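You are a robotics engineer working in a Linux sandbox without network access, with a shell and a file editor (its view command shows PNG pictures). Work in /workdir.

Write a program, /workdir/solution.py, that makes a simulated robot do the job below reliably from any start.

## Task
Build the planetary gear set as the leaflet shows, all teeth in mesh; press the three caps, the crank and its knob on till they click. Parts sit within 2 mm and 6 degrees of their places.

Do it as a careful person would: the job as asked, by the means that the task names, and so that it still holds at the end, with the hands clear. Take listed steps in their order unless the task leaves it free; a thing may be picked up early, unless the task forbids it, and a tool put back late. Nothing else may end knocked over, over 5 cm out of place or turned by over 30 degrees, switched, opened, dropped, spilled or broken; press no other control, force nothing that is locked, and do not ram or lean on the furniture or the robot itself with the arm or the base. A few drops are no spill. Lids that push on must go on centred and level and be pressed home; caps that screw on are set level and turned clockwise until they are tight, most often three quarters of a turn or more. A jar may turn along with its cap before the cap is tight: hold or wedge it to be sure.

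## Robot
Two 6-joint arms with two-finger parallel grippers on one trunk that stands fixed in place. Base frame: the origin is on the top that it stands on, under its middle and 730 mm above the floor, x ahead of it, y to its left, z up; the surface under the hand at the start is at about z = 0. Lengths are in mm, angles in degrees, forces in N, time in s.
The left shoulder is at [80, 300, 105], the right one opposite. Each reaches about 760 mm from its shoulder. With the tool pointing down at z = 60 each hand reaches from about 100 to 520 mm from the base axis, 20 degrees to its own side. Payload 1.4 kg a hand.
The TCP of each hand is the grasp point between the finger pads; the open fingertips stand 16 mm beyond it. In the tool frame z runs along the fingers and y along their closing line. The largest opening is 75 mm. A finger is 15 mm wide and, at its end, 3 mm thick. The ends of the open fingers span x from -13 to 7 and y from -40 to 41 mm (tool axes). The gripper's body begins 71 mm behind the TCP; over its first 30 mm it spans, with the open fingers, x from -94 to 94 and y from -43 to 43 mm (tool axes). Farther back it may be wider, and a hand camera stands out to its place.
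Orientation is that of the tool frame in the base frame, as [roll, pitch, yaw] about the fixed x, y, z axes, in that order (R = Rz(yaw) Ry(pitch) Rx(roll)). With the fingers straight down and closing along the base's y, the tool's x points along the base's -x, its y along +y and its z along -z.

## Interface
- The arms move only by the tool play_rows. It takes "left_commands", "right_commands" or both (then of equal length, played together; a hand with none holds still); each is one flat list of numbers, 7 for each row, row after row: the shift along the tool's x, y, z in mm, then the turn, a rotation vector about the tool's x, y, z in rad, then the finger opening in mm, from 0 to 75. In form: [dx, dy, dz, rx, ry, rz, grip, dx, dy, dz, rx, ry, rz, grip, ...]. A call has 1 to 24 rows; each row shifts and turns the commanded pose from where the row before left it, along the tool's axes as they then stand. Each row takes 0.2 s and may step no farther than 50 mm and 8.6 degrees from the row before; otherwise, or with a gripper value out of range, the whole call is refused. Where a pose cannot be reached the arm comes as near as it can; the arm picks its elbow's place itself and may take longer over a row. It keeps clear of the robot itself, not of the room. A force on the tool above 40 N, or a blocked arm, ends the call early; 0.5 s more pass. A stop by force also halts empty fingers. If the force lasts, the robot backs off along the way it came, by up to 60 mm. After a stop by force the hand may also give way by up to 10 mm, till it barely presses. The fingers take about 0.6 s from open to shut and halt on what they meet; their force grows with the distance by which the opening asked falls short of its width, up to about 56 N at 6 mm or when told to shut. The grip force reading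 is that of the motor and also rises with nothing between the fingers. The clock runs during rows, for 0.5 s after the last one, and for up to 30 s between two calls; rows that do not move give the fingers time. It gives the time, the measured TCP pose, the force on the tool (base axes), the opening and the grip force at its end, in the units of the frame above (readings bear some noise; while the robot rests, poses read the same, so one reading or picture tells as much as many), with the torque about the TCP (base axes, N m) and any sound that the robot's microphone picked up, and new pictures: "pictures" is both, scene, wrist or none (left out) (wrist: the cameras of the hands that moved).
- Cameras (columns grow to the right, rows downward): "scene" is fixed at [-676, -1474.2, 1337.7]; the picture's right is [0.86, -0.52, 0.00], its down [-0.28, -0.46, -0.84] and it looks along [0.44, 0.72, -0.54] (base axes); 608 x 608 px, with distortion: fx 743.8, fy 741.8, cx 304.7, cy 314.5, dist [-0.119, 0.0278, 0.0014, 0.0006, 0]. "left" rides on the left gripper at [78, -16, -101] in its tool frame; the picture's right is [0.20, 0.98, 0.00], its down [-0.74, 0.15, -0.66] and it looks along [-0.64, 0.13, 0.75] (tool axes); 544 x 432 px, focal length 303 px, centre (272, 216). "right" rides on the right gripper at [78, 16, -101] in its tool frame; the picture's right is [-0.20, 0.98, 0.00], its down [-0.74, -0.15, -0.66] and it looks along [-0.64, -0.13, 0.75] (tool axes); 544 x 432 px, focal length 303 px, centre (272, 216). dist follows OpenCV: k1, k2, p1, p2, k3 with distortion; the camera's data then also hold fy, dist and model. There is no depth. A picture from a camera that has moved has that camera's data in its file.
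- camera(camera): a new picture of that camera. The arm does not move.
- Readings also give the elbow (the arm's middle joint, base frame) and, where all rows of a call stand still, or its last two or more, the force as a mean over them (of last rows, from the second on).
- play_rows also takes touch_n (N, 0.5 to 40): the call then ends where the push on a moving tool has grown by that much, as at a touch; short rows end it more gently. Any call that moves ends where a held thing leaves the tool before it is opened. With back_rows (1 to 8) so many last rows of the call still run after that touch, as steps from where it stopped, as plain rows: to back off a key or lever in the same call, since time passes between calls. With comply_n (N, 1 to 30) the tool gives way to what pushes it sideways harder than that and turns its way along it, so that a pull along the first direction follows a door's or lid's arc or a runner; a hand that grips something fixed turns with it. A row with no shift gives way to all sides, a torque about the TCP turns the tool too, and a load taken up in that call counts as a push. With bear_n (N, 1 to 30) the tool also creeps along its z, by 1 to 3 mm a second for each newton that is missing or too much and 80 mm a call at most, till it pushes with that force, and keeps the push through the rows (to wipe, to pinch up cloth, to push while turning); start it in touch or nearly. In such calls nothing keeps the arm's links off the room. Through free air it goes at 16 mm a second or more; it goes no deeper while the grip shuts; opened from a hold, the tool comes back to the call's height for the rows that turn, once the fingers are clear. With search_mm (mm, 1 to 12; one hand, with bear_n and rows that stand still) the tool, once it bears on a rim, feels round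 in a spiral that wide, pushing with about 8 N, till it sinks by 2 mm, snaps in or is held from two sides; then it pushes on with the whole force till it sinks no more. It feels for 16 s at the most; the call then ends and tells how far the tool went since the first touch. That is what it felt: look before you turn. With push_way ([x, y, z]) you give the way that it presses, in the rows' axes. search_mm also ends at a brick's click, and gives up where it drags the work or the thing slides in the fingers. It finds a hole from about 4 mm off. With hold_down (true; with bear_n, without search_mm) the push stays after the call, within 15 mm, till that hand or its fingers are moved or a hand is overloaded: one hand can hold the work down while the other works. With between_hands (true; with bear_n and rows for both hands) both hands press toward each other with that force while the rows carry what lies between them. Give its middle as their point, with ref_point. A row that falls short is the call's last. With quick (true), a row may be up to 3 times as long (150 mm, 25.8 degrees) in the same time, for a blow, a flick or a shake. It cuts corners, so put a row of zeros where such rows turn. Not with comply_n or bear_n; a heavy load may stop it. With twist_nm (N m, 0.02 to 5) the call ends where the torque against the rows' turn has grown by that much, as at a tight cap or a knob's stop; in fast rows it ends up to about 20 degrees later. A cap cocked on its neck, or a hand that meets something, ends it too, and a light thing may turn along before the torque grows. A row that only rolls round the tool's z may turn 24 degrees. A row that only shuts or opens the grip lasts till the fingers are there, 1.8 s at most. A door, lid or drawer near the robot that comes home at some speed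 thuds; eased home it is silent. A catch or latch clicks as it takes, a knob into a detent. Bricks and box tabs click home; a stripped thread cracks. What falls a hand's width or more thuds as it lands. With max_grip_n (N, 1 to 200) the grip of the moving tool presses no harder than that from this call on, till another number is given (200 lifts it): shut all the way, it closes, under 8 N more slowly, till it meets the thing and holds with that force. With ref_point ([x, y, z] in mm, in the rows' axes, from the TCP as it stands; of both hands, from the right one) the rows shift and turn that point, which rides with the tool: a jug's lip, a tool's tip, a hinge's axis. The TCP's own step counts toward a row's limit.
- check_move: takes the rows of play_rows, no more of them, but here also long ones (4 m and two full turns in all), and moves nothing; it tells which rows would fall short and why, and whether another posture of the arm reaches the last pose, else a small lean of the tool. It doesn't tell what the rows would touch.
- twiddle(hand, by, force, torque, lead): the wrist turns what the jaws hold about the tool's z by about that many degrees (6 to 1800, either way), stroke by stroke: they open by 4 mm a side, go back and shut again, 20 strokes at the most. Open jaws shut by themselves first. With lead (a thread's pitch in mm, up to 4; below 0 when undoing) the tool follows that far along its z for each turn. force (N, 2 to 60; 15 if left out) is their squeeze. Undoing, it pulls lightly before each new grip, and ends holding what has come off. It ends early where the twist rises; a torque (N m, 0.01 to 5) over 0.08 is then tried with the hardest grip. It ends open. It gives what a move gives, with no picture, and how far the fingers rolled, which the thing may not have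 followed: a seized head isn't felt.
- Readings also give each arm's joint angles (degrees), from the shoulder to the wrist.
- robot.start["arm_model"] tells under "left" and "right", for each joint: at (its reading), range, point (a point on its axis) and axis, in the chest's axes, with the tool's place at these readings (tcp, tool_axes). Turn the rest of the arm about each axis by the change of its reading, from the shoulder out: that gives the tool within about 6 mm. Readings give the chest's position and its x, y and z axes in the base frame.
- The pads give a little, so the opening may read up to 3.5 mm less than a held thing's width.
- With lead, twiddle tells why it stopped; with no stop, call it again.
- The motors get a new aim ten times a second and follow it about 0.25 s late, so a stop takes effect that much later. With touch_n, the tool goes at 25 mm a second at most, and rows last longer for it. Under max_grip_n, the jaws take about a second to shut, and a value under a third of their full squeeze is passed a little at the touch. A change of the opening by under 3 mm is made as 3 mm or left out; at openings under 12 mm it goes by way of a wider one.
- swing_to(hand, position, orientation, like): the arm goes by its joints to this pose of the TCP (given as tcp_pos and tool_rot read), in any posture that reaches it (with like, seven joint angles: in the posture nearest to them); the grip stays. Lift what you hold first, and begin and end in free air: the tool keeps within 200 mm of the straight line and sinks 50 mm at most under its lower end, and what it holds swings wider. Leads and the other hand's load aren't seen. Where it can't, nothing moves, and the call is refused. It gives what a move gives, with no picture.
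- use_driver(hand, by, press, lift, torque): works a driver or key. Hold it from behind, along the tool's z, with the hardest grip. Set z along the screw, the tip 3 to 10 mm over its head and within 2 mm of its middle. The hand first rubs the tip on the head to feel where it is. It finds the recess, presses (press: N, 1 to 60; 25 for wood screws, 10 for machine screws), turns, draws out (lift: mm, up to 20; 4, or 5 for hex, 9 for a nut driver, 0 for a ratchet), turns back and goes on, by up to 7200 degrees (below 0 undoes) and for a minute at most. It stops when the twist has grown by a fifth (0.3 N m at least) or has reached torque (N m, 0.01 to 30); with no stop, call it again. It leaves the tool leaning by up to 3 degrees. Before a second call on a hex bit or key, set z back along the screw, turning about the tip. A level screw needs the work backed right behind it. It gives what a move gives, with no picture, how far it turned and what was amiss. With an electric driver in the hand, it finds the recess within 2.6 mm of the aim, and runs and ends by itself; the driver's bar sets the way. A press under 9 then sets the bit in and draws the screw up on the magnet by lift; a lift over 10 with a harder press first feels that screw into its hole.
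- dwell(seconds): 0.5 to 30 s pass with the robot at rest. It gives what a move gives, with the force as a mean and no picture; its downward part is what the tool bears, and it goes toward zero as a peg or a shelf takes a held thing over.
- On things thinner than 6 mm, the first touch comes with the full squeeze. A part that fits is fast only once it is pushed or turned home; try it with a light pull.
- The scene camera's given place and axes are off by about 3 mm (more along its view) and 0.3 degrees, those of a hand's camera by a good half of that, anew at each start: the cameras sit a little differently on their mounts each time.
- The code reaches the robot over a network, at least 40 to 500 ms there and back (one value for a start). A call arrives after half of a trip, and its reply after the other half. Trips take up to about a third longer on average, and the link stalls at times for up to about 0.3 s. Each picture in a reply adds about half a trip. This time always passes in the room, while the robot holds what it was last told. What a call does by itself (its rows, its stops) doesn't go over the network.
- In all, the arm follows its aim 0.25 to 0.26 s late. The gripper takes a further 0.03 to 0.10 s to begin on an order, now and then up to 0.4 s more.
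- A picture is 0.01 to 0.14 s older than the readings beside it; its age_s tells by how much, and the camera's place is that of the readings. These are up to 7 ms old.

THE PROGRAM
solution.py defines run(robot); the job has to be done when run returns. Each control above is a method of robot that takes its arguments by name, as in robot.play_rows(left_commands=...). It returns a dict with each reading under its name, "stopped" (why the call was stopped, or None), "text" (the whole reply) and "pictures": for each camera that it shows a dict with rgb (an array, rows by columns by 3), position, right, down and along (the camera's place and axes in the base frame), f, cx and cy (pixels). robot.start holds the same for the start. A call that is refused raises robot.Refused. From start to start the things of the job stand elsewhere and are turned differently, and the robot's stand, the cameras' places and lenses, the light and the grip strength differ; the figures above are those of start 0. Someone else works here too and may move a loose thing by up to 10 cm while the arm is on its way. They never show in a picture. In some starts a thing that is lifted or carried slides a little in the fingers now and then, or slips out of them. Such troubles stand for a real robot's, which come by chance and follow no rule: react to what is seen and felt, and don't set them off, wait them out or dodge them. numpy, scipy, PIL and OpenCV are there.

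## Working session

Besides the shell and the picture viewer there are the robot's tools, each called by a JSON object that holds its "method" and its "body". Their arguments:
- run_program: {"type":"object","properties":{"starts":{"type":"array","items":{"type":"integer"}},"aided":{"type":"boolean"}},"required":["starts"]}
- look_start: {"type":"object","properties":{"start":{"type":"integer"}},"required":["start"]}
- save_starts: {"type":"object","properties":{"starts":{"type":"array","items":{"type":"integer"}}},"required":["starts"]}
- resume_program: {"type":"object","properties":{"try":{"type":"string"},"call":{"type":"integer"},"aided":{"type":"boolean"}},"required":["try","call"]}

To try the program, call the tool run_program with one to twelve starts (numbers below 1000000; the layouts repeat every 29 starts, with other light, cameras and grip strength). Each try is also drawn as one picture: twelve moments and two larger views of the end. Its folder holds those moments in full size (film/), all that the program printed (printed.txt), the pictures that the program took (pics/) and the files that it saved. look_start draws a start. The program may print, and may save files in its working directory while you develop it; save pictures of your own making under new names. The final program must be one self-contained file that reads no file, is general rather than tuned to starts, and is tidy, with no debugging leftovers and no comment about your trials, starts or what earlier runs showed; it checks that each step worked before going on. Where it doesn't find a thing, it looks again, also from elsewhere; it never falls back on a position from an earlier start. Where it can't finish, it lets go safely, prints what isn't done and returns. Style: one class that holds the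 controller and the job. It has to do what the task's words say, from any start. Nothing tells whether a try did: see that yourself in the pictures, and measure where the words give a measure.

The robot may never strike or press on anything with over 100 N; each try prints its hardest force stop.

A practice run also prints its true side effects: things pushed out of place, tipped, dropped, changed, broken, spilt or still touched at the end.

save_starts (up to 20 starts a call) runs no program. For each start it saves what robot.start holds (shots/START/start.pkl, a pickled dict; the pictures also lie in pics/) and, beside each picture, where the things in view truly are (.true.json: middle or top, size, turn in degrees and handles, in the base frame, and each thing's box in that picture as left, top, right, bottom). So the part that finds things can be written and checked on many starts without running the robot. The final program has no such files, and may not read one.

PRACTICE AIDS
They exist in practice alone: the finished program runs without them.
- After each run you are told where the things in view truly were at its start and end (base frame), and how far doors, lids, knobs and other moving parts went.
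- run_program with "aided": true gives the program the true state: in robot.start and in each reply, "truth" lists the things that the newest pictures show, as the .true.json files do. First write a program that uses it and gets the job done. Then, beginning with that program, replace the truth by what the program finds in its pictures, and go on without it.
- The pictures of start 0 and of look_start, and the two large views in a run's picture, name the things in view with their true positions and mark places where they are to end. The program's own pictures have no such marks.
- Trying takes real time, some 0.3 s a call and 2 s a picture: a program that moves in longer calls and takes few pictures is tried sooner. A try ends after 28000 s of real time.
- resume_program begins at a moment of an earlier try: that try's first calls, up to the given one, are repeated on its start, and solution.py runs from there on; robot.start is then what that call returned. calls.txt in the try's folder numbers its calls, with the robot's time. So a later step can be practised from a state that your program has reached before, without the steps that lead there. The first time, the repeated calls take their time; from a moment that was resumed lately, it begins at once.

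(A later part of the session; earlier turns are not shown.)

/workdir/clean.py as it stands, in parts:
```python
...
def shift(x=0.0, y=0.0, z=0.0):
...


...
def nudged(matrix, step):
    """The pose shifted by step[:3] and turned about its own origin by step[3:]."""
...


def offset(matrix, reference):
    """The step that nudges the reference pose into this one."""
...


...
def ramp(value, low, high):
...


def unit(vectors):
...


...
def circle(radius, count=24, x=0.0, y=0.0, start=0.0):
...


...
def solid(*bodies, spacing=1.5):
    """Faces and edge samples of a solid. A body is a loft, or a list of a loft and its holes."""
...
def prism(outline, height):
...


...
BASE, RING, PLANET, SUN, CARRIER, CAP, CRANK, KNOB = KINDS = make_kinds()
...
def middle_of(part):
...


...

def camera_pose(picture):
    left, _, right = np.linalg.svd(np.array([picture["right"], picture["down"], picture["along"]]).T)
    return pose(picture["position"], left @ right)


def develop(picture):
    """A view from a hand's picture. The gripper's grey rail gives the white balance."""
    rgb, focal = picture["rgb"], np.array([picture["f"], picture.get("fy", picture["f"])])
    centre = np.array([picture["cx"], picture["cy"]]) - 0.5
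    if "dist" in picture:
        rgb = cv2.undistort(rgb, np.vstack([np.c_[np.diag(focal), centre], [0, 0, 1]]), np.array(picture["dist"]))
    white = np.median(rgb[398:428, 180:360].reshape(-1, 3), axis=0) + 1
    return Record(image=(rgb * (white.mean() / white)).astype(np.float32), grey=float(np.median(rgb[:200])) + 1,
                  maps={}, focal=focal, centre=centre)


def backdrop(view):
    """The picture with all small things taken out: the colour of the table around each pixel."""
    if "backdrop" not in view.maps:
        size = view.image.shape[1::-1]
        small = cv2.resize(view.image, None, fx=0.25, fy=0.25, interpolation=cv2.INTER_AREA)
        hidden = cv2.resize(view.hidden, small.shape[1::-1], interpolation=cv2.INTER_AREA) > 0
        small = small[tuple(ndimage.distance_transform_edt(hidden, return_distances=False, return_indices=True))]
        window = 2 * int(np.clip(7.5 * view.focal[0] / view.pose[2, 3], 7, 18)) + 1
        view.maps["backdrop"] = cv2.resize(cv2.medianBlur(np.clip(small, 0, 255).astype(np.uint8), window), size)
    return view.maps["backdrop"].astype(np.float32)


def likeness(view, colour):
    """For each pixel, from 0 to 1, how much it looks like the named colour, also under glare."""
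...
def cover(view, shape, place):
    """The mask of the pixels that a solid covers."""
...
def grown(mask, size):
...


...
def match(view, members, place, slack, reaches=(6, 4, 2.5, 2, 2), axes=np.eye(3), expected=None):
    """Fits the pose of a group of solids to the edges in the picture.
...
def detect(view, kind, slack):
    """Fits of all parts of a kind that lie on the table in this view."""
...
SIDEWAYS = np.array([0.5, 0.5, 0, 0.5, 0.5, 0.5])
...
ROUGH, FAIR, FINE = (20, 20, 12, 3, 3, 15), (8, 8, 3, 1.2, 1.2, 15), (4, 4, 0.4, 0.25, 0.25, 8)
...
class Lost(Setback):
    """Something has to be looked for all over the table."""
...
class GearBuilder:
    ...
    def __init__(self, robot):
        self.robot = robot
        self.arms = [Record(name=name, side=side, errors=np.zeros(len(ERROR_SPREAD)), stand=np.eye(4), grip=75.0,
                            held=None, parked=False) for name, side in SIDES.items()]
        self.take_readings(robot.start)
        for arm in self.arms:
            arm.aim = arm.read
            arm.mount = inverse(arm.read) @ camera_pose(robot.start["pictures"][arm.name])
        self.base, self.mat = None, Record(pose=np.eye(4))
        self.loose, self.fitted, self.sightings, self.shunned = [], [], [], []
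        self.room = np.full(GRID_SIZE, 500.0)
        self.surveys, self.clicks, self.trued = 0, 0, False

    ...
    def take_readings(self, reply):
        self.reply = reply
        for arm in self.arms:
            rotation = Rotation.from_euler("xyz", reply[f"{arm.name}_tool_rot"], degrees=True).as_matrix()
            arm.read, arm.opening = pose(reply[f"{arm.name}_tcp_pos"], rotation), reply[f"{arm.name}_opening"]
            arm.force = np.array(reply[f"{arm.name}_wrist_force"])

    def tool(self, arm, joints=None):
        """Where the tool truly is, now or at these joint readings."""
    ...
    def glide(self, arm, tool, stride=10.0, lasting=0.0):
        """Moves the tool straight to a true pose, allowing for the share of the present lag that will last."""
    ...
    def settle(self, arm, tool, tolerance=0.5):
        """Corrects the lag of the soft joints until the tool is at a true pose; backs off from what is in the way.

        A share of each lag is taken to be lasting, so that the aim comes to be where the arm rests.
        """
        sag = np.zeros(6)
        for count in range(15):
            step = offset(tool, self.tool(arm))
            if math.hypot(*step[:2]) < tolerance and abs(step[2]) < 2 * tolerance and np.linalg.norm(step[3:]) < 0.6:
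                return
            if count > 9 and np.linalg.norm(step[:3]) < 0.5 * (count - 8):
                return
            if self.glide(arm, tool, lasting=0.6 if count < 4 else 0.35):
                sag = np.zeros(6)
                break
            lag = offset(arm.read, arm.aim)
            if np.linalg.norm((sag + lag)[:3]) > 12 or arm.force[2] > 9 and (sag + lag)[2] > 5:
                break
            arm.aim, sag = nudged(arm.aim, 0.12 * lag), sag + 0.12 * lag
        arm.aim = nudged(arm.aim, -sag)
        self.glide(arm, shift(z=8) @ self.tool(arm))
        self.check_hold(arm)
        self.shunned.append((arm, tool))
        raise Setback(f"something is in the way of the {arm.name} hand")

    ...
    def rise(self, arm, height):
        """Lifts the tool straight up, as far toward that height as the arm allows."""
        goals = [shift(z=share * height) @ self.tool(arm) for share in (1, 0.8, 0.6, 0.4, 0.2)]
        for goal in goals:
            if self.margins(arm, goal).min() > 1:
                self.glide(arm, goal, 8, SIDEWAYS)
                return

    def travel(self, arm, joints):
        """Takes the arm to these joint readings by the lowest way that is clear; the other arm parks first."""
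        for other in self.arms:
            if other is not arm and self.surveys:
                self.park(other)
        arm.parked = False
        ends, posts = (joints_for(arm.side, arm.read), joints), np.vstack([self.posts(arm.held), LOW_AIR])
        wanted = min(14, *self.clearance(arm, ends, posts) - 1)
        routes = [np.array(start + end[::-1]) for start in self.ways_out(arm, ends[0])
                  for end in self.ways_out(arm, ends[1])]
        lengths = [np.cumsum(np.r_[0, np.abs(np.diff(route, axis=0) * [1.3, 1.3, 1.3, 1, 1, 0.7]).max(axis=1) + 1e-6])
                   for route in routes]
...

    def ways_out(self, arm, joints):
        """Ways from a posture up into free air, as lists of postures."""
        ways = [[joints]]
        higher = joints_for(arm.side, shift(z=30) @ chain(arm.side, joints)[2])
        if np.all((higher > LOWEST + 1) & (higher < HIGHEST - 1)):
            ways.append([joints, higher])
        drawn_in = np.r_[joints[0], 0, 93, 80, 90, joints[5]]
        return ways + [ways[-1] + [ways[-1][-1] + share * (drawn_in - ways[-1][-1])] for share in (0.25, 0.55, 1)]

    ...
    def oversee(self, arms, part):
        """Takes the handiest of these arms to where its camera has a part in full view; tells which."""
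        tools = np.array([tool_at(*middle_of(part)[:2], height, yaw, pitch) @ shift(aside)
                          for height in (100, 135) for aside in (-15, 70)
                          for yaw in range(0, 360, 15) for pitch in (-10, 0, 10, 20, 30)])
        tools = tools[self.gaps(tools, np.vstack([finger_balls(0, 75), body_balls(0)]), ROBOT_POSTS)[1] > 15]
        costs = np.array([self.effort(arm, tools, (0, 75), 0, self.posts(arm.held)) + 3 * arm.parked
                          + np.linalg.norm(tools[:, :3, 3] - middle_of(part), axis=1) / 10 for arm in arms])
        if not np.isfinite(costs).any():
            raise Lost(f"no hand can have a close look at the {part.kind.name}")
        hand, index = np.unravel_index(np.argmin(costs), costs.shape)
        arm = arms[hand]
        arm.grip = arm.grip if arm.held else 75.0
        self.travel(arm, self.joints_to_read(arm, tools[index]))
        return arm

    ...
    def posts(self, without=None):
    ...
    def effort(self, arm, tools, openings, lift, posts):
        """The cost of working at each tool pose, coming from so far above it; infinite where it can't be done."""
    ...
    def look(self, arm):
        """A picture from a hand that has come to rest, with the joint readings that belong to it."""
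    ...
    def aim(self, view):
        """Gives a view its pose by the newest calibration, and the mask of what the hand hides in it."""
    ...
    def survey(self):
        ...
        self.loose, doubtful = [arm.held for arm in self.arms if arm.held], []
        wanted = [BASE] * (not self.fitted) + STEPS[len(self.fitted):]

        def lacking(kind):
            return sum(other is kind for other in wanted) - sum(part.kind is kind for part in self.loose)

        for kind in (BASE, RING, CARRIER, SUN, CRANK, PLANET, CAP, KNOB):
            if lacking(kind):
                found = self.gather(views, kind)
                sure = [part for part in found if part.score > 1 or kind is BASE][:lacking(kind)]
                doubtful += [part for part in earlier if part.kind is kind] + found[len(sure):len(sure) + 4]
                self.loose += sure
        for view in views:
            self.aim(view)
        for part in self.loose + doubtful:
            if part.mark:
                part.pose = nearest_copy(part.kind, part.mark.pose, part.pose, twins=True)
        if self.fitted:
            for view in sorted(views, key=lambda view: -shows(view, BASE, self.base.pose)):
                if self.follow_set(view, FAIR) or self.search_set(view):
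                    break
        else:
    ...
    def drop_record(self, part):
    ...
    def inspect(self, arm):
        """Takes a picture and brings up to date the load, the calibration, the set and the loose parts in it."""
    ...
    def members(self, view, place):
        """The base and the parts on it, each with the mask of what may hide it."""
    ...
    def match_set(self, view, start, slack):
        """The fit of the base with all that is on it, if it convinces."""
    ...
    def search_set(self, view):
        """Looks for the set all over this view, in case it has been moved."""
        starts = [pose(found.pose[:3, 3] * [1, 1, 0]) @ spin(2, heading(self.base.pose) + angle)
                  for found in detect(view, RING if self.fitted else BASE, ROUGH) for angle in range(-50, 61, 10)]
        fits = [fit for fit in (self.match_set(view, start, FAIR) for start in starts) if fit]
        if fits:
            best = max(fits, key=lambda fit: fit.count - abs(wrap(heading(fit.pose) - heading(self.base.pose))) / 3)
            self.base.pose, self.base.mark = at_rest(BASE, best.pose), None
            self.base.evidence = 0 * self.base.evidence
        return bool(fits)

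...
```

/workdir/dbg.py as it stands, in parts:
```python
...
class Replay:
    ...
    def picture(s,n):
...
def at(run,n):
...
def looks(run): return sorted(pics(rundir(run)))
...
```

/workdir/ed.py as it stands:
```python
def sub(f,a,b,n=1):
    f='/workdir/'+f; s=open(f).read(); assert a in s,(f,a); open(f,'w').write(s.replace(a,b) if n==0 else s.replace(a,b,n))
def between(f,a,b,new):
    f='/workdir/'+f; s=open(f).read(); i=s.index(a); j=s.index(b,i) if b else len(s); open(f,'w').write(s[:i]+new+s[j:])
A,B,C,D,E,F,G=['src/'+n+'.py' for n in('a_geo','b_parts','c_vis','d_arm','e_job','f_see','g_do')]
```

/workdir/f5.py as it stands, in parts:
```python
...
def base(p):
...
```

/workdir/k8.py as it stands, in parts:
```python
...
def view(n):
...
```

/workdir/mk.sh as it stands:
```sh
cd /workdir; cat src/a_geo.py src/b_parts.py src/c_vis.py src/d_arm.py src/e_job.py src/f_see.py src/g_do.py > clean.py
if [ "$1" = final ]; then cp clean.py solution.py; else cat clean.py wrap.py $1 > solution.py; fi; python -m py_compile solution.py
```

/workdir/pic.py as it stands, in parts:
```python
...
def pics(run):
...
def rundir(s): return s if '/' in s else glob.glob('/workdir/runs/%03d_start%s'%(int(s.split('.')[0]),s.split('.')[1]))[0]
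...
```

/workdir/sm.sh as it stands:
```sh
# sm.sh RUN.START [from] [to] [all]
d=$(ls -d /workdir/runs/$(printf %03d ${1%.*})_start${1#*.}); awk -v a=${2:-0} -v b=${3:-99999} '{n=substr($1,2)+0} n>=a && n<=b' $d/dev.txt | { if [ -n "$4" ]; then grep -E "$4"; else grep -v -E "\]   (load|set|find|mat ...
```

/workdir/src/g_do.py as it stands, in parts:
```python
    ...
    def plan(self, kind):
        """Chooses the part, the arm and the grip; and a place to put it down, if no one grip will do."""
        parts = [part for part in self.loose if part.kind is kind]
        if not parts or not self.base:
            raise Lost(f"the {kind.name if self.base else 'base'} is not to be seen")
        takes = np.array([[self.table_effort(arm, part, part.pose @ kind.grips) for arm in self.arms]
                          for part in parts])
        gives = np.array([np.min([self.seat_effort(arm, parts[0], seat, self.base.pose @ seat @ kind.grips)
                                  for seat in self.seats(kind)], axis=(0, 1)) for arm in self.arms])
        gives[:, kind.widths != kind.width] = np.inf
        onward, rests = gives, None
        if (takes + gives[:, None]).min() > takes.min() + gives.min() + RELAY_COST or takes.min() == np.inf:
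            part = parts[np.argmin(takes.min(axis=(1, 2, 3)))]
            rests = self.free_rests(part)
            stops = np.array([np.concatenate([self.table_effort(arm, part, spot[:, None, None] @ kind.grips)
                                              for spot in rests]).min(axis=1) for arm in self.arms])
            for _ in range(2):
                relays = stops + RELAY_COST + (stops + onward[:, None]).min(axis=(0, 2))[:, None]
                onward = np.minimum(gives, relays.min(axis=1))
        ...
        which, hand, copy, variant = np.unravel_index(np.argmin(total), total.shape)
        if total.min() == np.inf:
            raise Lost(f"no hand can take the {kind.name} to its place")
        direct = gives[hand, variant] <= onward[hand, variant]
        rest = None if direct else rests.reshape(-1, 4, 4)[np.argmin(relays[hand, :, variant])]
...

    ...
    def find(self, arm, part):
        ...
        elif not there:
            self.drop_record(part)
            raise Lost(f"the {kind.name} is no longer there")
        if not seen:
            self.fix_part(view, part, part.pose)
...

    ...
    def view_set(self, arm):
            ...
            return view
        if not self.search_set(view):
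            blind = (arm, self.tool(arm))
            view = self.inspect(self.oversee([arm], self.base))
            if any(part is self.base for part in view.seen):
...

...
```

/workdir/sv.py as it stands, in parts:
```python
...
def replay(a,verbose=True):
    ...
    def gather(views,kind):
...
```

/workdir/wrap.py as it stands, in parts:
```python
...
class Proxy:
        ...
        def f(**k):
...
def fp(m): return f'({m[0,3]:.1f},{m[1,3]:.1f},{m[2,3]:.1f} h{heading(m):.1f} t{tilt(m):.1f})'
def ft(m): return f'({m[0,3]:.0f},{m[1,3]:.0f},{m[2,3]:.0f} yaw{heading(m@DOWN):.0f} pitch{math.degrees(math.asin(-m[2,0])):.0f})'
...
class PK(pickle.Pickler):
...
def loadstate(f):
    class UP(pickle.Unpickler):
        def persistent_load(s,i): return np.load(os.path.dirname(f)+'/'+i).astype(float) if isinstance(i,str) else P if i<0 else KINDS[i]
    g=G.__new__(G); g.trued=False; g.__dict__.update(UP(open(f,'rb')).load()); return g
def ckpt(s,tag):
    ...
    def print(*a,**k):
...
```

```bash
cd /workdir && cat > e7.py <<'E'
exec(open('ed.py').read())
sub(E,'''            arm.force = np.array(reply[f"{arm.name}_wrist_force"])
''','''            arm.force, arm.moment = np.array(reply[f"{arm.name}_wrist_force"]), np.array(reply[f"{arm.name}_moment"])
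''')
sub(E,'''                self.glide(arm, goal, 8, SIDEWAYS)
                return
''','''                self.glide(arm, goal, 8, SIDEWAYS)
                if self.regain_aim(arm, 0):
                    self.glide(arm, goal, 8)
                return

    @staticmethod
    def regain_aim(arm, share):
        """Takes a share of a small lag to be lasting. A large lag with no load tells that a stop has shifted the aim."""
        lag = offset(arm.read, arm.aim)
        large = np.linalg.norm(lag * [1, 1, 1, 3, 3, 3]) > 10
        shifted = large and abs(arm.force[2]) < 6 and np.linalg.norm(arm.moment) < 0.18
        arm.aim = nudged(arm.aim, (0.9 * shifted if large else share) * lag)
        return shifted
''')
between(E,'''        lag = offset(arm.read, arm.aim)
        astray =''','''
    def ways_out''','''        self.regain_aim(arm, 0.3)
''')
between(E,'''        costs = np.array([self.effort(arm, tools, (0, 75)''','''        if not np.isfinite''','''        flatness = ramp(unit(tools[:, :3] @ [78, 0, -101, 1] - middle_of(part))[:, 2], 0.85, 0.5)
        costs = np.array([self.effort(arm, tools, (0, 75), 0, self.posts(arm.held)) + 3 * arm.parked + 8 * flatness
                          + np.linalg.norm(tools[:, :3, 3] - middle_of(part), axis=1) / 10 for arm in arms])
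''')
sub(G,'''            if not self.search_set(view):
                raise Lost("the set''','''            if not self.search_set(view):
                self.shunned.append((arm, self.tool(arm)))
                raise Lost("the set''')
sub(F,'''        fits = [fit for fit in (self.match_set(view, start, FAIR) for start in starts) if fit]
''','''        starts += [shift(*aside) @ self.base.pose for aside in circle(9, 6)]
        fits = [fit for fit in (self.match_set(view, start, FAIR) for start in starts) if fit]
''')
E
python e7.py && sh mk.sh && cat > q5.py <<'E'
from dbg import *
import dbg
for run,n in (('32.69',691),('32.69',694),('32.70',575),('32.70',571)):
    g,arm=at(run,n); v=g.inspect(arm); print(run,n,g.search_set(v),fp(g.base.pose))
    def tr(a,j): print('oversee',a.name,ft(g.tool(a,j)))
    g.travel=tr; g.oversee([arm],g.base); g.oversee(g.arms,g.base)
E
python q5.py | grep -v "\]  "
```

```text
32.69 691 False (409.5,139.9,0.2 h-4.0 t0.0)
oversee right (363,93,76 yaw45 pitch20)
[691 923] OVERSEE right (348,126,49 yaw15 pitch26)
oversee left (417,153,97 yaw60 pitch-10)
[691 923] OVERSEE left (247,432,158 yaw32 pitch3)
32.69 694 False (409.5,139.9,0.2 h-4.0 t0.0)
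oversee right (363,93,76 yaw45 pitch20)
[694 927] OVERSEE right (351,124,62 yaw15 pitch29)
oversee left (417,153,97 yaw60 pitch-10)
[694 927] OVERSEE left (247,432,158 yaw32 pitch3)
32.70 575 False (430.2,60.3,0.2 h34.8 t0.1)
oversee right (443,64,107 yaw15 pitch30)
[575 813] OVERSEE right (362,60,44 yaw2 pitch26)
oversee left (434,75,97 yaw75 pitch-10)
[575 813] OVERSEE left (245,431,160 yaw37 pitch3)
32.70 571 False (430.2,60.3,0.2 h34.8 t0.1)
oversee right (443,64,107 yaw15 pitch30)
[571 800] OVERSEE right (457,82,121 yaw142 pitch-66)
oversee left (434,75,97 yaw75 pitch-10)
[571 800] OVERSEE left (245,430,160 yaw37 pitch3)
```

```bash
cd /workdir && cat > q5.py <<'E'
from dbg import *
import dbg
ims=[]
for run,n in (('32.69',691),('32.70',575)):
    g,arm=at(run,n); v=g.inspect(arm)
    if run=='32.69':
      for a in circle(9,6):
        grp=g.members(v,shift(*a)@g.base.pose); f=match(v,grp,shift(*a)@g.base.pose,FAIR,(12,8,5,3,2,2)); print(fp(f.pose),round(f.share,2),[round(o.share,2) for o in grp])
    print(len(detect(v,RING,ROUGH)))
    ims.append(np.hstack([np.clip(v.image,0,255)[...,::-1],np.dstack([likeness(v,'grey')*255]*3)])[::-1,::-1])
cv2.imwrite('v/a.png',np.vstack(ims))
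E
python q5.py | grep -v "\]  "
```

```text
(412.0,133.8,-0.6 h-5.3 t0.3) 0.52 [np.float64(0.16), np.float64(0.76), 0.0, np.float64(0.25), np.float64(0.22), np.float64(0.38), np.float64(0.75), 0.0, np.float64(0.28), np.float64(0.85), np.float64(0.76), np.float64(0.69)]
(415.4,142.7,-2.5 h-3.7 t1.4) 0.11 [np.float64(0.0), np.float64(0.17), 0.0, np.float64(0.07), np.float64(0.11), np.float64(0.28), np.float64(0.19), 0.0, np.float64(0.02), np.float64(0.26), np.float64(0.12), np.float64(0.05)]
(403.3,144.2,3.5 h-2.8 t1.6) 0.14 [np.float64(0.25), np.float64(0.18), 0.0, np.float64(0.04), np.float64(0.07), np.float64(0.21), np.float64(0.19), 0.0, np.float64(0.0), np.float64(0.16), np.float64(0.14), np.float64(0.03)]
(412.1,134.0,-0.7 h-3.9 t0.5) 0.57 [np.float64(0.25), np.float64(0.72), 0.0, np.float64(0.17), np.float64(0.1), np.float64(0.71), np.float64(0.89), np.float64(0.0), np.float64(0.52), np.float64(0.91), np.float64(0.74), np.float64(0.69)]
(411.8,133.8,-0.5 h-5.6 t0.3) 0.55 [np.float64(0.16), np.float64(0.89), 0.0, np.float64(0.07), np.float64(0.22), np.float64(0.56), np.float64(0.92), 0.0, np.float64(0.3), np.float64(0.91), np.float64(0.7), np.float64(0.69)]
(411.8,133.7,-0.5 h-5.0 t0.3) 0.55 [np.float64(0.1), np.float64(0.86), 0.0, np.float64(0.18), np.float64(0.27), np.float64(0.46), np.float64(0.8), 0.0, np.float64(0.44), np.float64(0.87), np.float64(0.7), np.float64(0.69)]
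0
0[ WARN:0@3.935] global loadsave.cpp:1063 imwrite_ Unsupported depth image for selected encoder is fallbacked to CV_8U.
```

View /workdir/v/a.png

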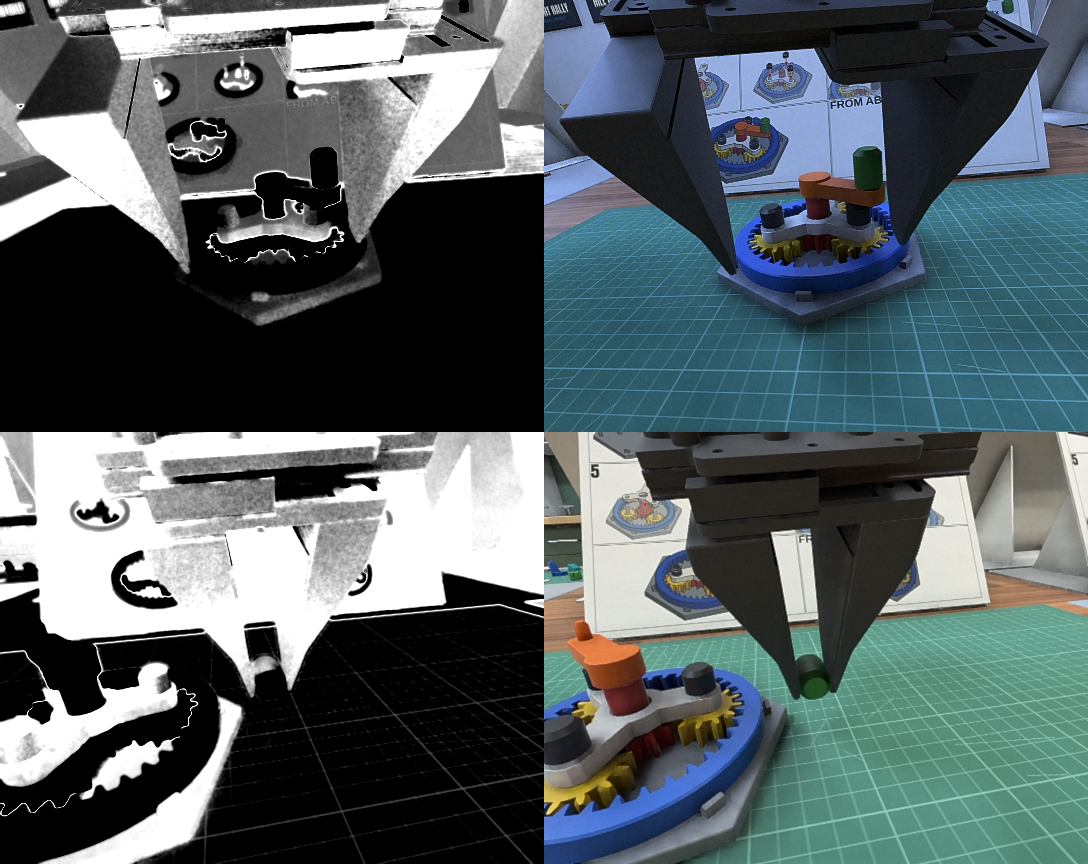

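```bash
cd /workdir && cat > q6.py <<'E'
from pic import pics,rundir
import cv2,numpy as np,sys
np.set_printoptions(precision=2,suppress=True,linewidth=200)
for run in sys.argv[1:]:
  F=pics(rundir(run))
  for h in ('left','right'):
    W=[];M=[]
    for n in sorted(F):
        if h in F[n].split('/')[-1]:
            rgb=cv2.imread(F[n])[...,::-1]; w=np.median(rgb[398:428,180:360].reshape(-1,3),axis=0)+1; W.append(np.r_[n,w/w.mean(),w.mean()])
    W=np.array(W); d=W[:,1]-W[:,3]; med=np.median(d); o=np.argsort(-abs(d-med))[:3]
    print(run,h,len(W),np.median(W[:,1:],axis=0),'survey %.2f'%np.median(d[:10]),'sd %.3f'%d.std(),[(int(W[i,0]),round(float(d[i]-med),2),int(W[i,4])) for i in o])
E
python q6.py 32.69 32.70 32.62 32.64 32.66 32.67 32.68 31.58 31.59 31.61
```

```text
32.69 left 105 [ 1.03  1.02  0.93 50.  ] survey 0.11 sd 0.083 [(472, 0.21, 41), (152, 0.2, 43), (157, 0.2, 43)]
32.69 right 28 [ 1.08  1.01  0.92 34.5 ] survey 0.16 sd 0.138 [(691, 0.28, 25), (694, 0.25, 27), (590, 0.22, 26)]
32.70 left 75 [ 1.02  0.99  0.99 63.33] survey 0.02 sd 0.089 [(662, 0.27, 47), (658, 0.26, 44), (668, 0.25, 42)]
32.70 right 58 [ 0.97  0.99  1.04 57.17] survey -0.05 sd 0.047 [(637, 0.13, 42), (493, 0.13, 43), (616, 0.11, 42)]
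32.62 left 69 [ 0.93  1.    1.06 66.33] survey -0.13 sd 0.035 [(153, 0.11, 55), (156, 0.1, 60), (430, 0.1, 58)]
32.62 right 39 [ 1.04  1.01  0.95 45.33] survey 0.12 sd 0.058 [(39, 0.15, 34), (36, 0.12, 39), (266, 0.11, 41)]
32.64 left 16 [ 0.96  1.    1.04 57.83] survey -0.08 sd 0.023 [(63, 0.06, 46), (57, 0.04, 52), (73, 0.04, 50)]
32.64 right 86 [ 0.95  1.02  1.03 42.33] survey 0.00 sd 0.111 [(112, 0.38, 27), (116, 0.37, 28), (108, 0.31, 27)]
32.66 left 61 [ 0.94  0.97  1.08 61.67] survey -0.13 sd 0.025 [(389, 0.1, 52), (414, 0.08, 53), (394, 0.08, 51)]
32.66 right 45 [ 1.08  0.99  0.93 35.33] survey 0.19 sd 0.063 [(362, -0.14, 38), (467, -0.12, 47), (332, -0.11, 40)]
32.67 left 37 [ 0.99  1.01  1.01 57.  ] survey -0.04 sd 0.050 [(91, -0.12, 58), (99, -0.1, 57), (449, 0.07, 57)]
32.67 right 63 [ 1.01  1.01  0.98 43.33] survey 0.11 sd 0.074 [(123, 0.18, 40), (112, 0.17, 35), (105, 0.16, 37)]
32.68 left 45 [ 0.94  1.01  1.05 63.67] survey -0.12 sd 0.056 [(391, 0.18, 44), (396, 0.18, 44), (402, 0.16, 44)]
32.68 right 63 [ 1.04  0.99  0.96 53.33] survey 0.07 sd 0.046 [(601, -0.1, 73), (584, -0.1, 62), (570, -0.1, 68)]
31.58 left 74 [ 1.03  1.01  0.95 62.  ] survey 0.05 sd 0.066 [(588, -0.15, 55), (98, -0.15, 60), (602, -0.15, 62)]
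31.58 right 31 [ 1.09  1.    0.92 53.67] survey 0.20 sd 0.062 [(155, 0.17, 44), (489, 0.13, 46), (30, 0.11, 50)]
31.59 left 64 [ 0.94  1.01  1.05 58.5 ] survey -0.12 sd 0.037 [(434, 0.11, 44), (413, 0.11, 49), (408, 0.09, 57)]
31.59 right 38 [ 0.95  1.    1.06 67.33] survey -0.10 sd 0.029 [(509, 0.07, 57), (491, 0.07, 55), (534, 0.07, 55)]
31.61 left 71 [ 0.95  1.01  1.04 52.  ] survey -0.09 sd 0.060 [(475, 0.16, 42), (479, 0.16, 46), (470, 0.16, 47)]
31.61 right 67 [ 0.97  1.02  1.   45.33] survey 0.01 sd 0.134 [(796, 0.51, 26), (793, 0.51, 29), (801, 0.46, 32)]
```

```bash
cd /workdir && cat > q6.py <<'E'
import dbg
from dbg import *
np.set_printoptions(precision=2,suppress=True,linewidth=200)
for run in sys.argv[1:]:
  R={'left':[],'right':[]}
  for n in looks(run)[1::2]:
    try: g,arm=at(run,n)
    except Exception: continue
    dbg.OUT=open('/dev/null','w'); v=g.look(arm)
    if not g.base or g.base.pose is None: 
        continue
    rgb=cv2.imread(pics(rundir(run))[n])[...,::-1]; w=np.median(rgb[398:428,180:360].reshape(-1,3),axis=0)+1
    m=cover(v,solid(prism(circle(66,6),8)),g.base.pose)*(grown(cover(v,solid(prism(circle(58,24),22)),g.base.pose),3)<.5 if g.fitted else 1)*(v.hidden<.5)
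    if m.sum()<300: continue
    b=np.median(rgb[m>0],axis=0)+1
    R[arm.name].append([(w[0]-w[2])/w.mean(),(b[0]-b[2])/b.mean(),(w[1]-w.mean())/w.mean(),(b[1]-b.mean())/b.mean(),w.mean()])
  for h,r in R.items():
    r=np.array(r)
    if len(r)>4: print(run,h,len(r),'rail',np.percentile(r[:,0],[10,50,90]),'base',np.percentile(r[:,1],[10,50,90]),'corr %.2f'%np.corrcoef(r[:,0],r[:,1])[0,1],'G',np.median(r[:,2:4],axis=0))
E
python q6.py 32.69 32.70 32.62 32.64 32.66 32.67 32.68 31.58 31.59 31.61
```

```text
32.69 left 20 rail [0.02 0.06 0.16] base [-0.09 -0.05 -0.03] corr -0.35 G [0.03 0.02]
32.70 left 7 rail [-0.07  0.02  0.08] base [-0.17 -0.13 -0.12] corr 0.85 G [-0.   -0.02]
32.70 right 6 rail [-0.08 -0.07  0.01] base [-0.28 -0.17 -0.12] corr 0.25 G [-0.01 -0.02]
32.62 left 18 rail [-0.16 -0.14 -0.06] base [-0.26 -0.23 -0.18] corr 0.38 G [ 0.01 -0.01]
32.62 right 6 rail [0.   0.02 0.09] base [-0.13 -0.13 -0.09] corr 0.54 G [ 0.02 -0.  ]
32.64 right 22 rail [-0.19 -0.09 -0.03] base [-0.26 -0.22 -0.18] corr 0.55 G [0.02 0.01]
32.66 left 13 rail [-0.15 -0.13 -0.09] base [-0.21 -0.19 -0.15] corr 0.08 G [-0.03 -0.03]
32.66 right 7 rail [0.07 0.12 0.22] base [-0.11 -0.09 -0.08] corr -0.59 G [ 0.   -0.01]
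32.67 left 5 rail [-0.11  0.02  0.05] base [-0.17 -0.15 -0.11] corr 0.60 G [ 0.01 -0.01]
32.67 right 13 rail [-0.04  0.02  0.17] base [-0.15 -0.09 -0.07] corr -0.29 G [ 0.01 -0.01]
32.68 left 11 rail [-0.13 -0.11 -0.1 ] base [-0.19 -0.17 -0.14] corr 0.33 G [0.01 0.  ]
32.68 right 14 rail [0.02 0.08 0.11] base [-0.09 -0.07 -0.04] corr 0.54 G [ 0.   -0.01]
31.58 left 13 rail [-0.06 -0.03  0.09] base [-0.09 -0.05  0.  ] corr 0.22 G [0.01 0.01]
31.59 left 18 rail [-0.13 -0.1  -0.02] base [-0.17 -0.15 -0.12] corr -0.28 G [0.01 0.  ]
31.59 right 6 rail [-0.12 -0.11 -0.04] base [-0.19 -0.18 -0.16] corr -0.41 G [-0.   -0.01]
31.61 left 15 rail [-0.12 -0.1   0.03] base [-0.18 -0.14 -0.11] corr 0.24 G [0.01 0.01]
31.61 right 15 rail [-0.1  -0.02  0.  ] base [-0.25 -0.2  -0.17] corr 0.07 G [0.03 0.01]
```

```bash
cd /workdir && cat > e7.py <<'E'
exec(open('ed.py').read())
between(C,'def develop','    rgb, focal','''def develop(picture, whites):
    """A view from a hand's picture.

    The gripper's grey rail gives the white balance. Shade makes it look warm, so its earlier whites count too.
    """
''')
between(C,'    white = np.median(rgb[398','def backdrop','''    white = np.median(rgb[398:428, 180:360].reshape(-1, 3), axis=0) + 1
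    whites.append(white / white.mean())
    usual = sorted(whites, key=lambda other: other[0] - other[2])[len(whites) // 3]
    return Record(image=(rgb / np.clip(whites[-1], usual - WB, usual + WB)).astype(np.float32),
                  grey=float(np.median(rgb[:200])) + 1, maps={}, focal=focal, centre=centre)


''')
sub(C,'def camera_pose','WB=0.03\ndef camera_pose')
sub(E,'["pictures"][arm.name])\n        view.arm','["pictures"][arm.name], arm.whites)\n        view.arm')
sub(E,'held=None, parked=False)','held=None, parked=False, whites=[])')
sub('wrap.py',"g.__dict__.update(UP(open(f,'rb')).load()); return g","g.__dict__.update(UP(open(f,'rb')).load()); [a.__dict__.setdefault('whites',[]) for a in g.arms]; return g")
E
python e7.py && sh mk.sh && cat > q7.py <<'E'
import sv,dbg,sys
dbg.WB=float(sys.argv[1])
for a in sys.argv[2:]: sv.replay(a)
E
R="31.53 31.58 31.59 31.60 31.61 31.65 32.62 32.64 32.66 32.67 32.68 32.69 32.70 29.22 29.23 29.26 29.27 29.28"
(python q7.py 9 $R > w0.txt 2>&1 &  python q7.py 0.03 $R > w1.txt 2>&1; wait); python q7.py 0 $R > w2.txt 2>&1
python - <<'E'
import re,numpy as np
N=[1,1,1,1,1,3,3,1]
for f in ('w0','w1','w2'):
    T=[];Fa=[]
    for l in open(f+'.txt'):
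        parts=l.split(' | '); t=[];fa=[]
        for p,n in zip(parts,N):
            it=re.findall(r' (\d+\.\d)(\?)?',p.split(':',1)[1]); sc=[float(a) for a,b in it]+[0]*4
            t.append(sc[n-1]); fa.append(sc[n])
        T.append(t);Fa.append(fa)
    T=np.array(T);Fa=np.array(Fa); print(f,'mean',T.mean(0).round(2),'min',T.min(0),'false',Fa.max(0), 'below1',(T<1).sum())
E
```

```text
Still running in the background as job /tmp/bash_jobs.1000/cdc370fdab51 (pid 9486).
```

```bash
cat /tmp/bash_jobs.1000/cdc370fdab51/stdout /tmp/bash_jobs.1000/cdc370fdab51/stderr; cd /workdir; sed 's/?([-0-9,]*)/?/g; s/gear://g; s/carrier://; s/crank://; s/base://; s/cap://; s/knob://' w1.txt
```

```text
w0 mean [6.23 2.09 2.86 3.01 3.99 2.67 1.65 4.25] min [2.8 0.7 1.4 0.5 1.  1.4 0.7 1.9] false [0.6 0.8 1.8 0.  0.7 0.9 0.7 0.5] below1 7
w1 mean [6.44 2.22 2.87 3.09 4.13 2.73 1.72 4.28] min [2.8 0.7 1.4 0.5 1.  1.5 0.7 1.9] false [0.6 0.8 1.8 0.  0.7 0.9 0.8 0.5] below1 6
w2 mean [6.39 2.24 2.86 3.09 4.11 2.76 1.74 4.36] min [2.8 0.7 1.2 0.5 1.  1.5 0.6 1.9] false [0.6 0.8 1.7 0.  0.7 0.9 0.7 0.5] below1 6
31.53  6.0 |  2.3 0.0? |  5.1 |  2.4 |  3.3 0.6? |  5.7 4.4 4.1 |  3.0 2.0 0.7 0.5? |  3.8 0.1?
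31.58  5.1 0.6? |  1.7 |  2.3 0.6? |  3.5 |  5.8 0.7? |  4.2 3.9? 3.1 0.9? |  3.1? 2.7 2.6 0.7? |  5.6 0.2?
31.59  8.5 |  1.2 0.8? |  1.4 |  3.3 |  4.2 0.7? |  6.3 3.6 1.5 |  3.5 2.0 0.7? 0.7? |  4.9 0.2?
31.60  6.8 |  0.7 |  1.9 0.5? |  4.1 |  5.8 0.3? |  5.3 5.0 2.4 0.0? |  3.4 2.7 1.0 0.8? |  1.9 0.2?
31.61  7.5 |  3.5 |  5.8 0.2? |  3.9 |  3.5 0.3? |  5.7 4.3 4.0 |  2.9 2.8 0.7? 0.7? |  3.5 0.2?
31.65  2.8 |  3.4 0.0? |  2.1 0.2? |  4.3 |  2.3 0.3? |  6.0 3.2 2.6 |  2.9? 2.5 1.9 0.5? |  4.6 0.2?
32.62  7.9 |  2.2 |  1.8 1.8? |  0.5? |  4.5 0.3? |  4.6 2.0 1.5 |  3.8 3.6 3.5 0.6? |  5.3 0.1?
32.64  4.9 |  1.8 |  1.6 |  3.4 |  1.0 0.2? |  5.7 2.2 1.9 |  4.5 3.9 2.5 0.4? |  4.0 0.2?
32.66  5.9 |  1.9 |  2.7 0.3? |  1.1 |  4.2 0.2? |  4.4 2.9 2.7 |  3.8 3.5 1.1 0.4? |  4.6 0.1?
32.67  6.9 |  1.4 |  1.4 0.2? |  3.4 |  5.0 0.3? |  4.9 4.2 2.6 |  3.9 1.7 1.4 0.5? |  3.7 0.5?
32.68  5.3 0.2? |  4.9 |  2.4? |  3.0 |  1.8 0.3? |  4.6 2.5 1.9 |  3.9 2.9 2.8 0.6? |  4.4 0.3?
32.69  5.3 |  1.5 |  3.3 |  2.9 |  4.8 0.3? |  6.1 3.4 3.0 |  3.8 1.4 1.3 0.7? |  6.3 0.2?
32.70  8.5 |  2.6 0.0? |  4.0 |  1.8 |  3.7 0.2? |  4.7 4.3 2.7 |  4.6 2.8 1.8 0.4? |  3.3 0.2?
29.22  6.0 |  2.4 |  3.1 0.3? |  4.6 |  4.3 0.5? |  5.7 2.1 1.6 |  3.9 1.6 0.7? 0.4? |  2.9 0.2?
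29.23  7.6 |  2.6 0.0? |  3.0 |  2.7 |  3.3 0.3? |  4.8 3.9 3.3 |  4.0 3.1 2.9 0.5? |  5.3 0.2?
29.26  6.5 0.2? |  1.9 0.6? |  4.1 0.1? |  2.9 |  5.9 0.2? |  4.8 3.9 3.7 |  1.8 1.7 1.2 0.5? |  2.8 0.2?
29.27  6.8 0.3? |  1.1 0.8? |  2.1 |  4.3 |  5.3 0.5? |  6.8 6.0 4.5 |  4.0 2.1 1.5? 0.4? |  3.8 0.2?
29.28  7.7 |  2.9 |  3.6 0.9? |  3.6 |  5.7 0.4? |  4.3 4.2 2.1 |  3.0 2.7 2.6 0.4? |  6.3 0.2?
```

```bash
cd /workdir && cat > e7.py <<'E'
exec(open('ed.py').read())
sub(C,'WB=0.03\n','')
sub(C,'''    return Record(image=(rgb / np.clip(whites[-1], usual - WB, usual + WB)).astype(np.float32),
                  grey=float(np.median(rgb[:200])) + 1, maps={}, focal=focal, centre=centre)''','''    return Record(image=(rgb / usual).astype(np.float32), grey=float(np.median(rgb[:200])) + 1, maps={},
                  focal=focal, centre=centre)''')
sub(C,"Shade makes it look warm, so its earlier whites count too.","Shade warms it, so a cool one of its whites so far counts.")
E
python e7.py; sh mk.sh; grep -E "32.62|32.68" w2.txt; sh sm.sh 32.62 0 70 "."|cut -c1-100 | head -20
```

```text
32.62 base: 7.8 | gear: 2.9 | carrier: 1.8?(459,-563) 1.7 | gear: 0.5?(275,-257) | crank: 4.7 0.3?(539,244) | gear: 4.7 2.2 1.6 | cap: 3.9 3.7 3.5 0.4?(516,-227) | knob: 5.5 0.2?(671,107)
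32.68 base: 5.2 | gear: 4.9 | carrier: 2.3?(114,169) 0.2?(226,-334) | gear: 3.2 | crank: 1.8 0.2?(16,29) | gear: 4.6 2.5 1.9 | cap: 4.0 3.1 2.9 0.5?(558,153) | knob: 4.5 0.3?(646,46)
[54 87] SURVEY 1 sightings 65
[54 87]     base (391.1,30.4 h3.8) 8.02 [ 0.71 -0.71]
[54 87]     ring (418.5,194.0 h6.7) 2.05 
[54 87]     carrier (530.9,319.9 h66.9) 3.7 
[54 87]     sun (271.4,-256.6 h17.8) 1.51 [ 0.13 -0.03 -0.11]
[54 87]     crank (300.5,-150.3 h124.2) 5.14 
[54 87]     (179.0,105.1 h3.6) 5.26 
[54 87]     (101.1,-21.5 h18.6) 2.21 
[54 87]     (541.8,-211.4 h16.7) 1.41 
[54 87]     pin cap (209.3,-21.1 h-0.0) 4.03 
[54 87]     pin cap (271.9,37.6 h-13.8) 3.5 
[54 87]     pin cap (506.4,-70.0 h3.8) 2.92 
[54 87]     crank knob (448.7,-69.8,7.5 h125.4 t90.0) 6.41 [ 0.03 -0.03]
[54 87]     left [ 0.12 -0.14  0.44  0.93  0.73 -1.02  0.06  0.09 -0.06 -0.02  0.03 -0.36  0.01 -0.0
[54 87]     right [-0.42  0.56  0.62  0.8  -0.65 -2.62  0.05  0.08 -0.15 -0.08 -0.03  0.36 -0.17 -0.
[54 87] PLAN ring (418.5,194.0 h6.7) left (467,205,18 yaw-78 pitch-0) 
[57 116]   mat [-0.54  0.19  0.19 -0.08]
[57 116]   find (417.8,194.8 h6.9) moved 1.1 
[63 122]   mat [ 0.2   0.26  0.13 -0.07]
[63 122]   find (417.9,194.8 h6.8) moved 0.1 
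```

```bash
cd /workdir && cat > e7.py <<'E'
exec(open('ed.py').read())
sub(F,'''                found = self.gather(views, kind)
''','''                found = self.gather(views, kind)
                for part in found:
                    if any(math.dist(middle_of(part), middle_of(other)) < 20 for other in self.refuted):
                        part.score = min(part.score, 0.9)
                found.sort(key=lambda part: -part.score)
''')
sub(E,"self.loose, self.fitted, self.sightings, self.shunned = [], [], [], []","self.loose, self.fitted, self.sightings, self.shunned, self.refuted = [], [], [], [], []")
sub(G,'''            self.drop_record(part)
            raise Lost(f"the {kind.name} is no longer''','''            self.drop_record(part)
            self.refuted.append(part)
            raise Lost(f"the {kind.name} is no longer''')
sub(G,'''        if total.min() == np.inf:
''','''        if total.min() == np.inf:
            self.refuted += parts
''')
sub('wrap.py',"g.trued=False;","g.trued=False; g.refuted=[];")
E
python e7.py; sh mk.sh; python sv.py 32.69; (setsid nohup sh -c 'for i in $(seq 60); do free -m | sed -n 2p; uptime; sleep 30; done' > mem.txt 2>&1 &) ; sleep 1
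```

```text
32.69 base: 5.1 | gear: 1.5 | carrier: 3.1 | gear: 2.6 | crank: 5.0 0.3?(487,-619) | gear: 5.8 3.5 2.9 | cap: 3.5 1.4 1.3 0.7?(77,-204) | knob: 6.1 0.2?(678,230)
```

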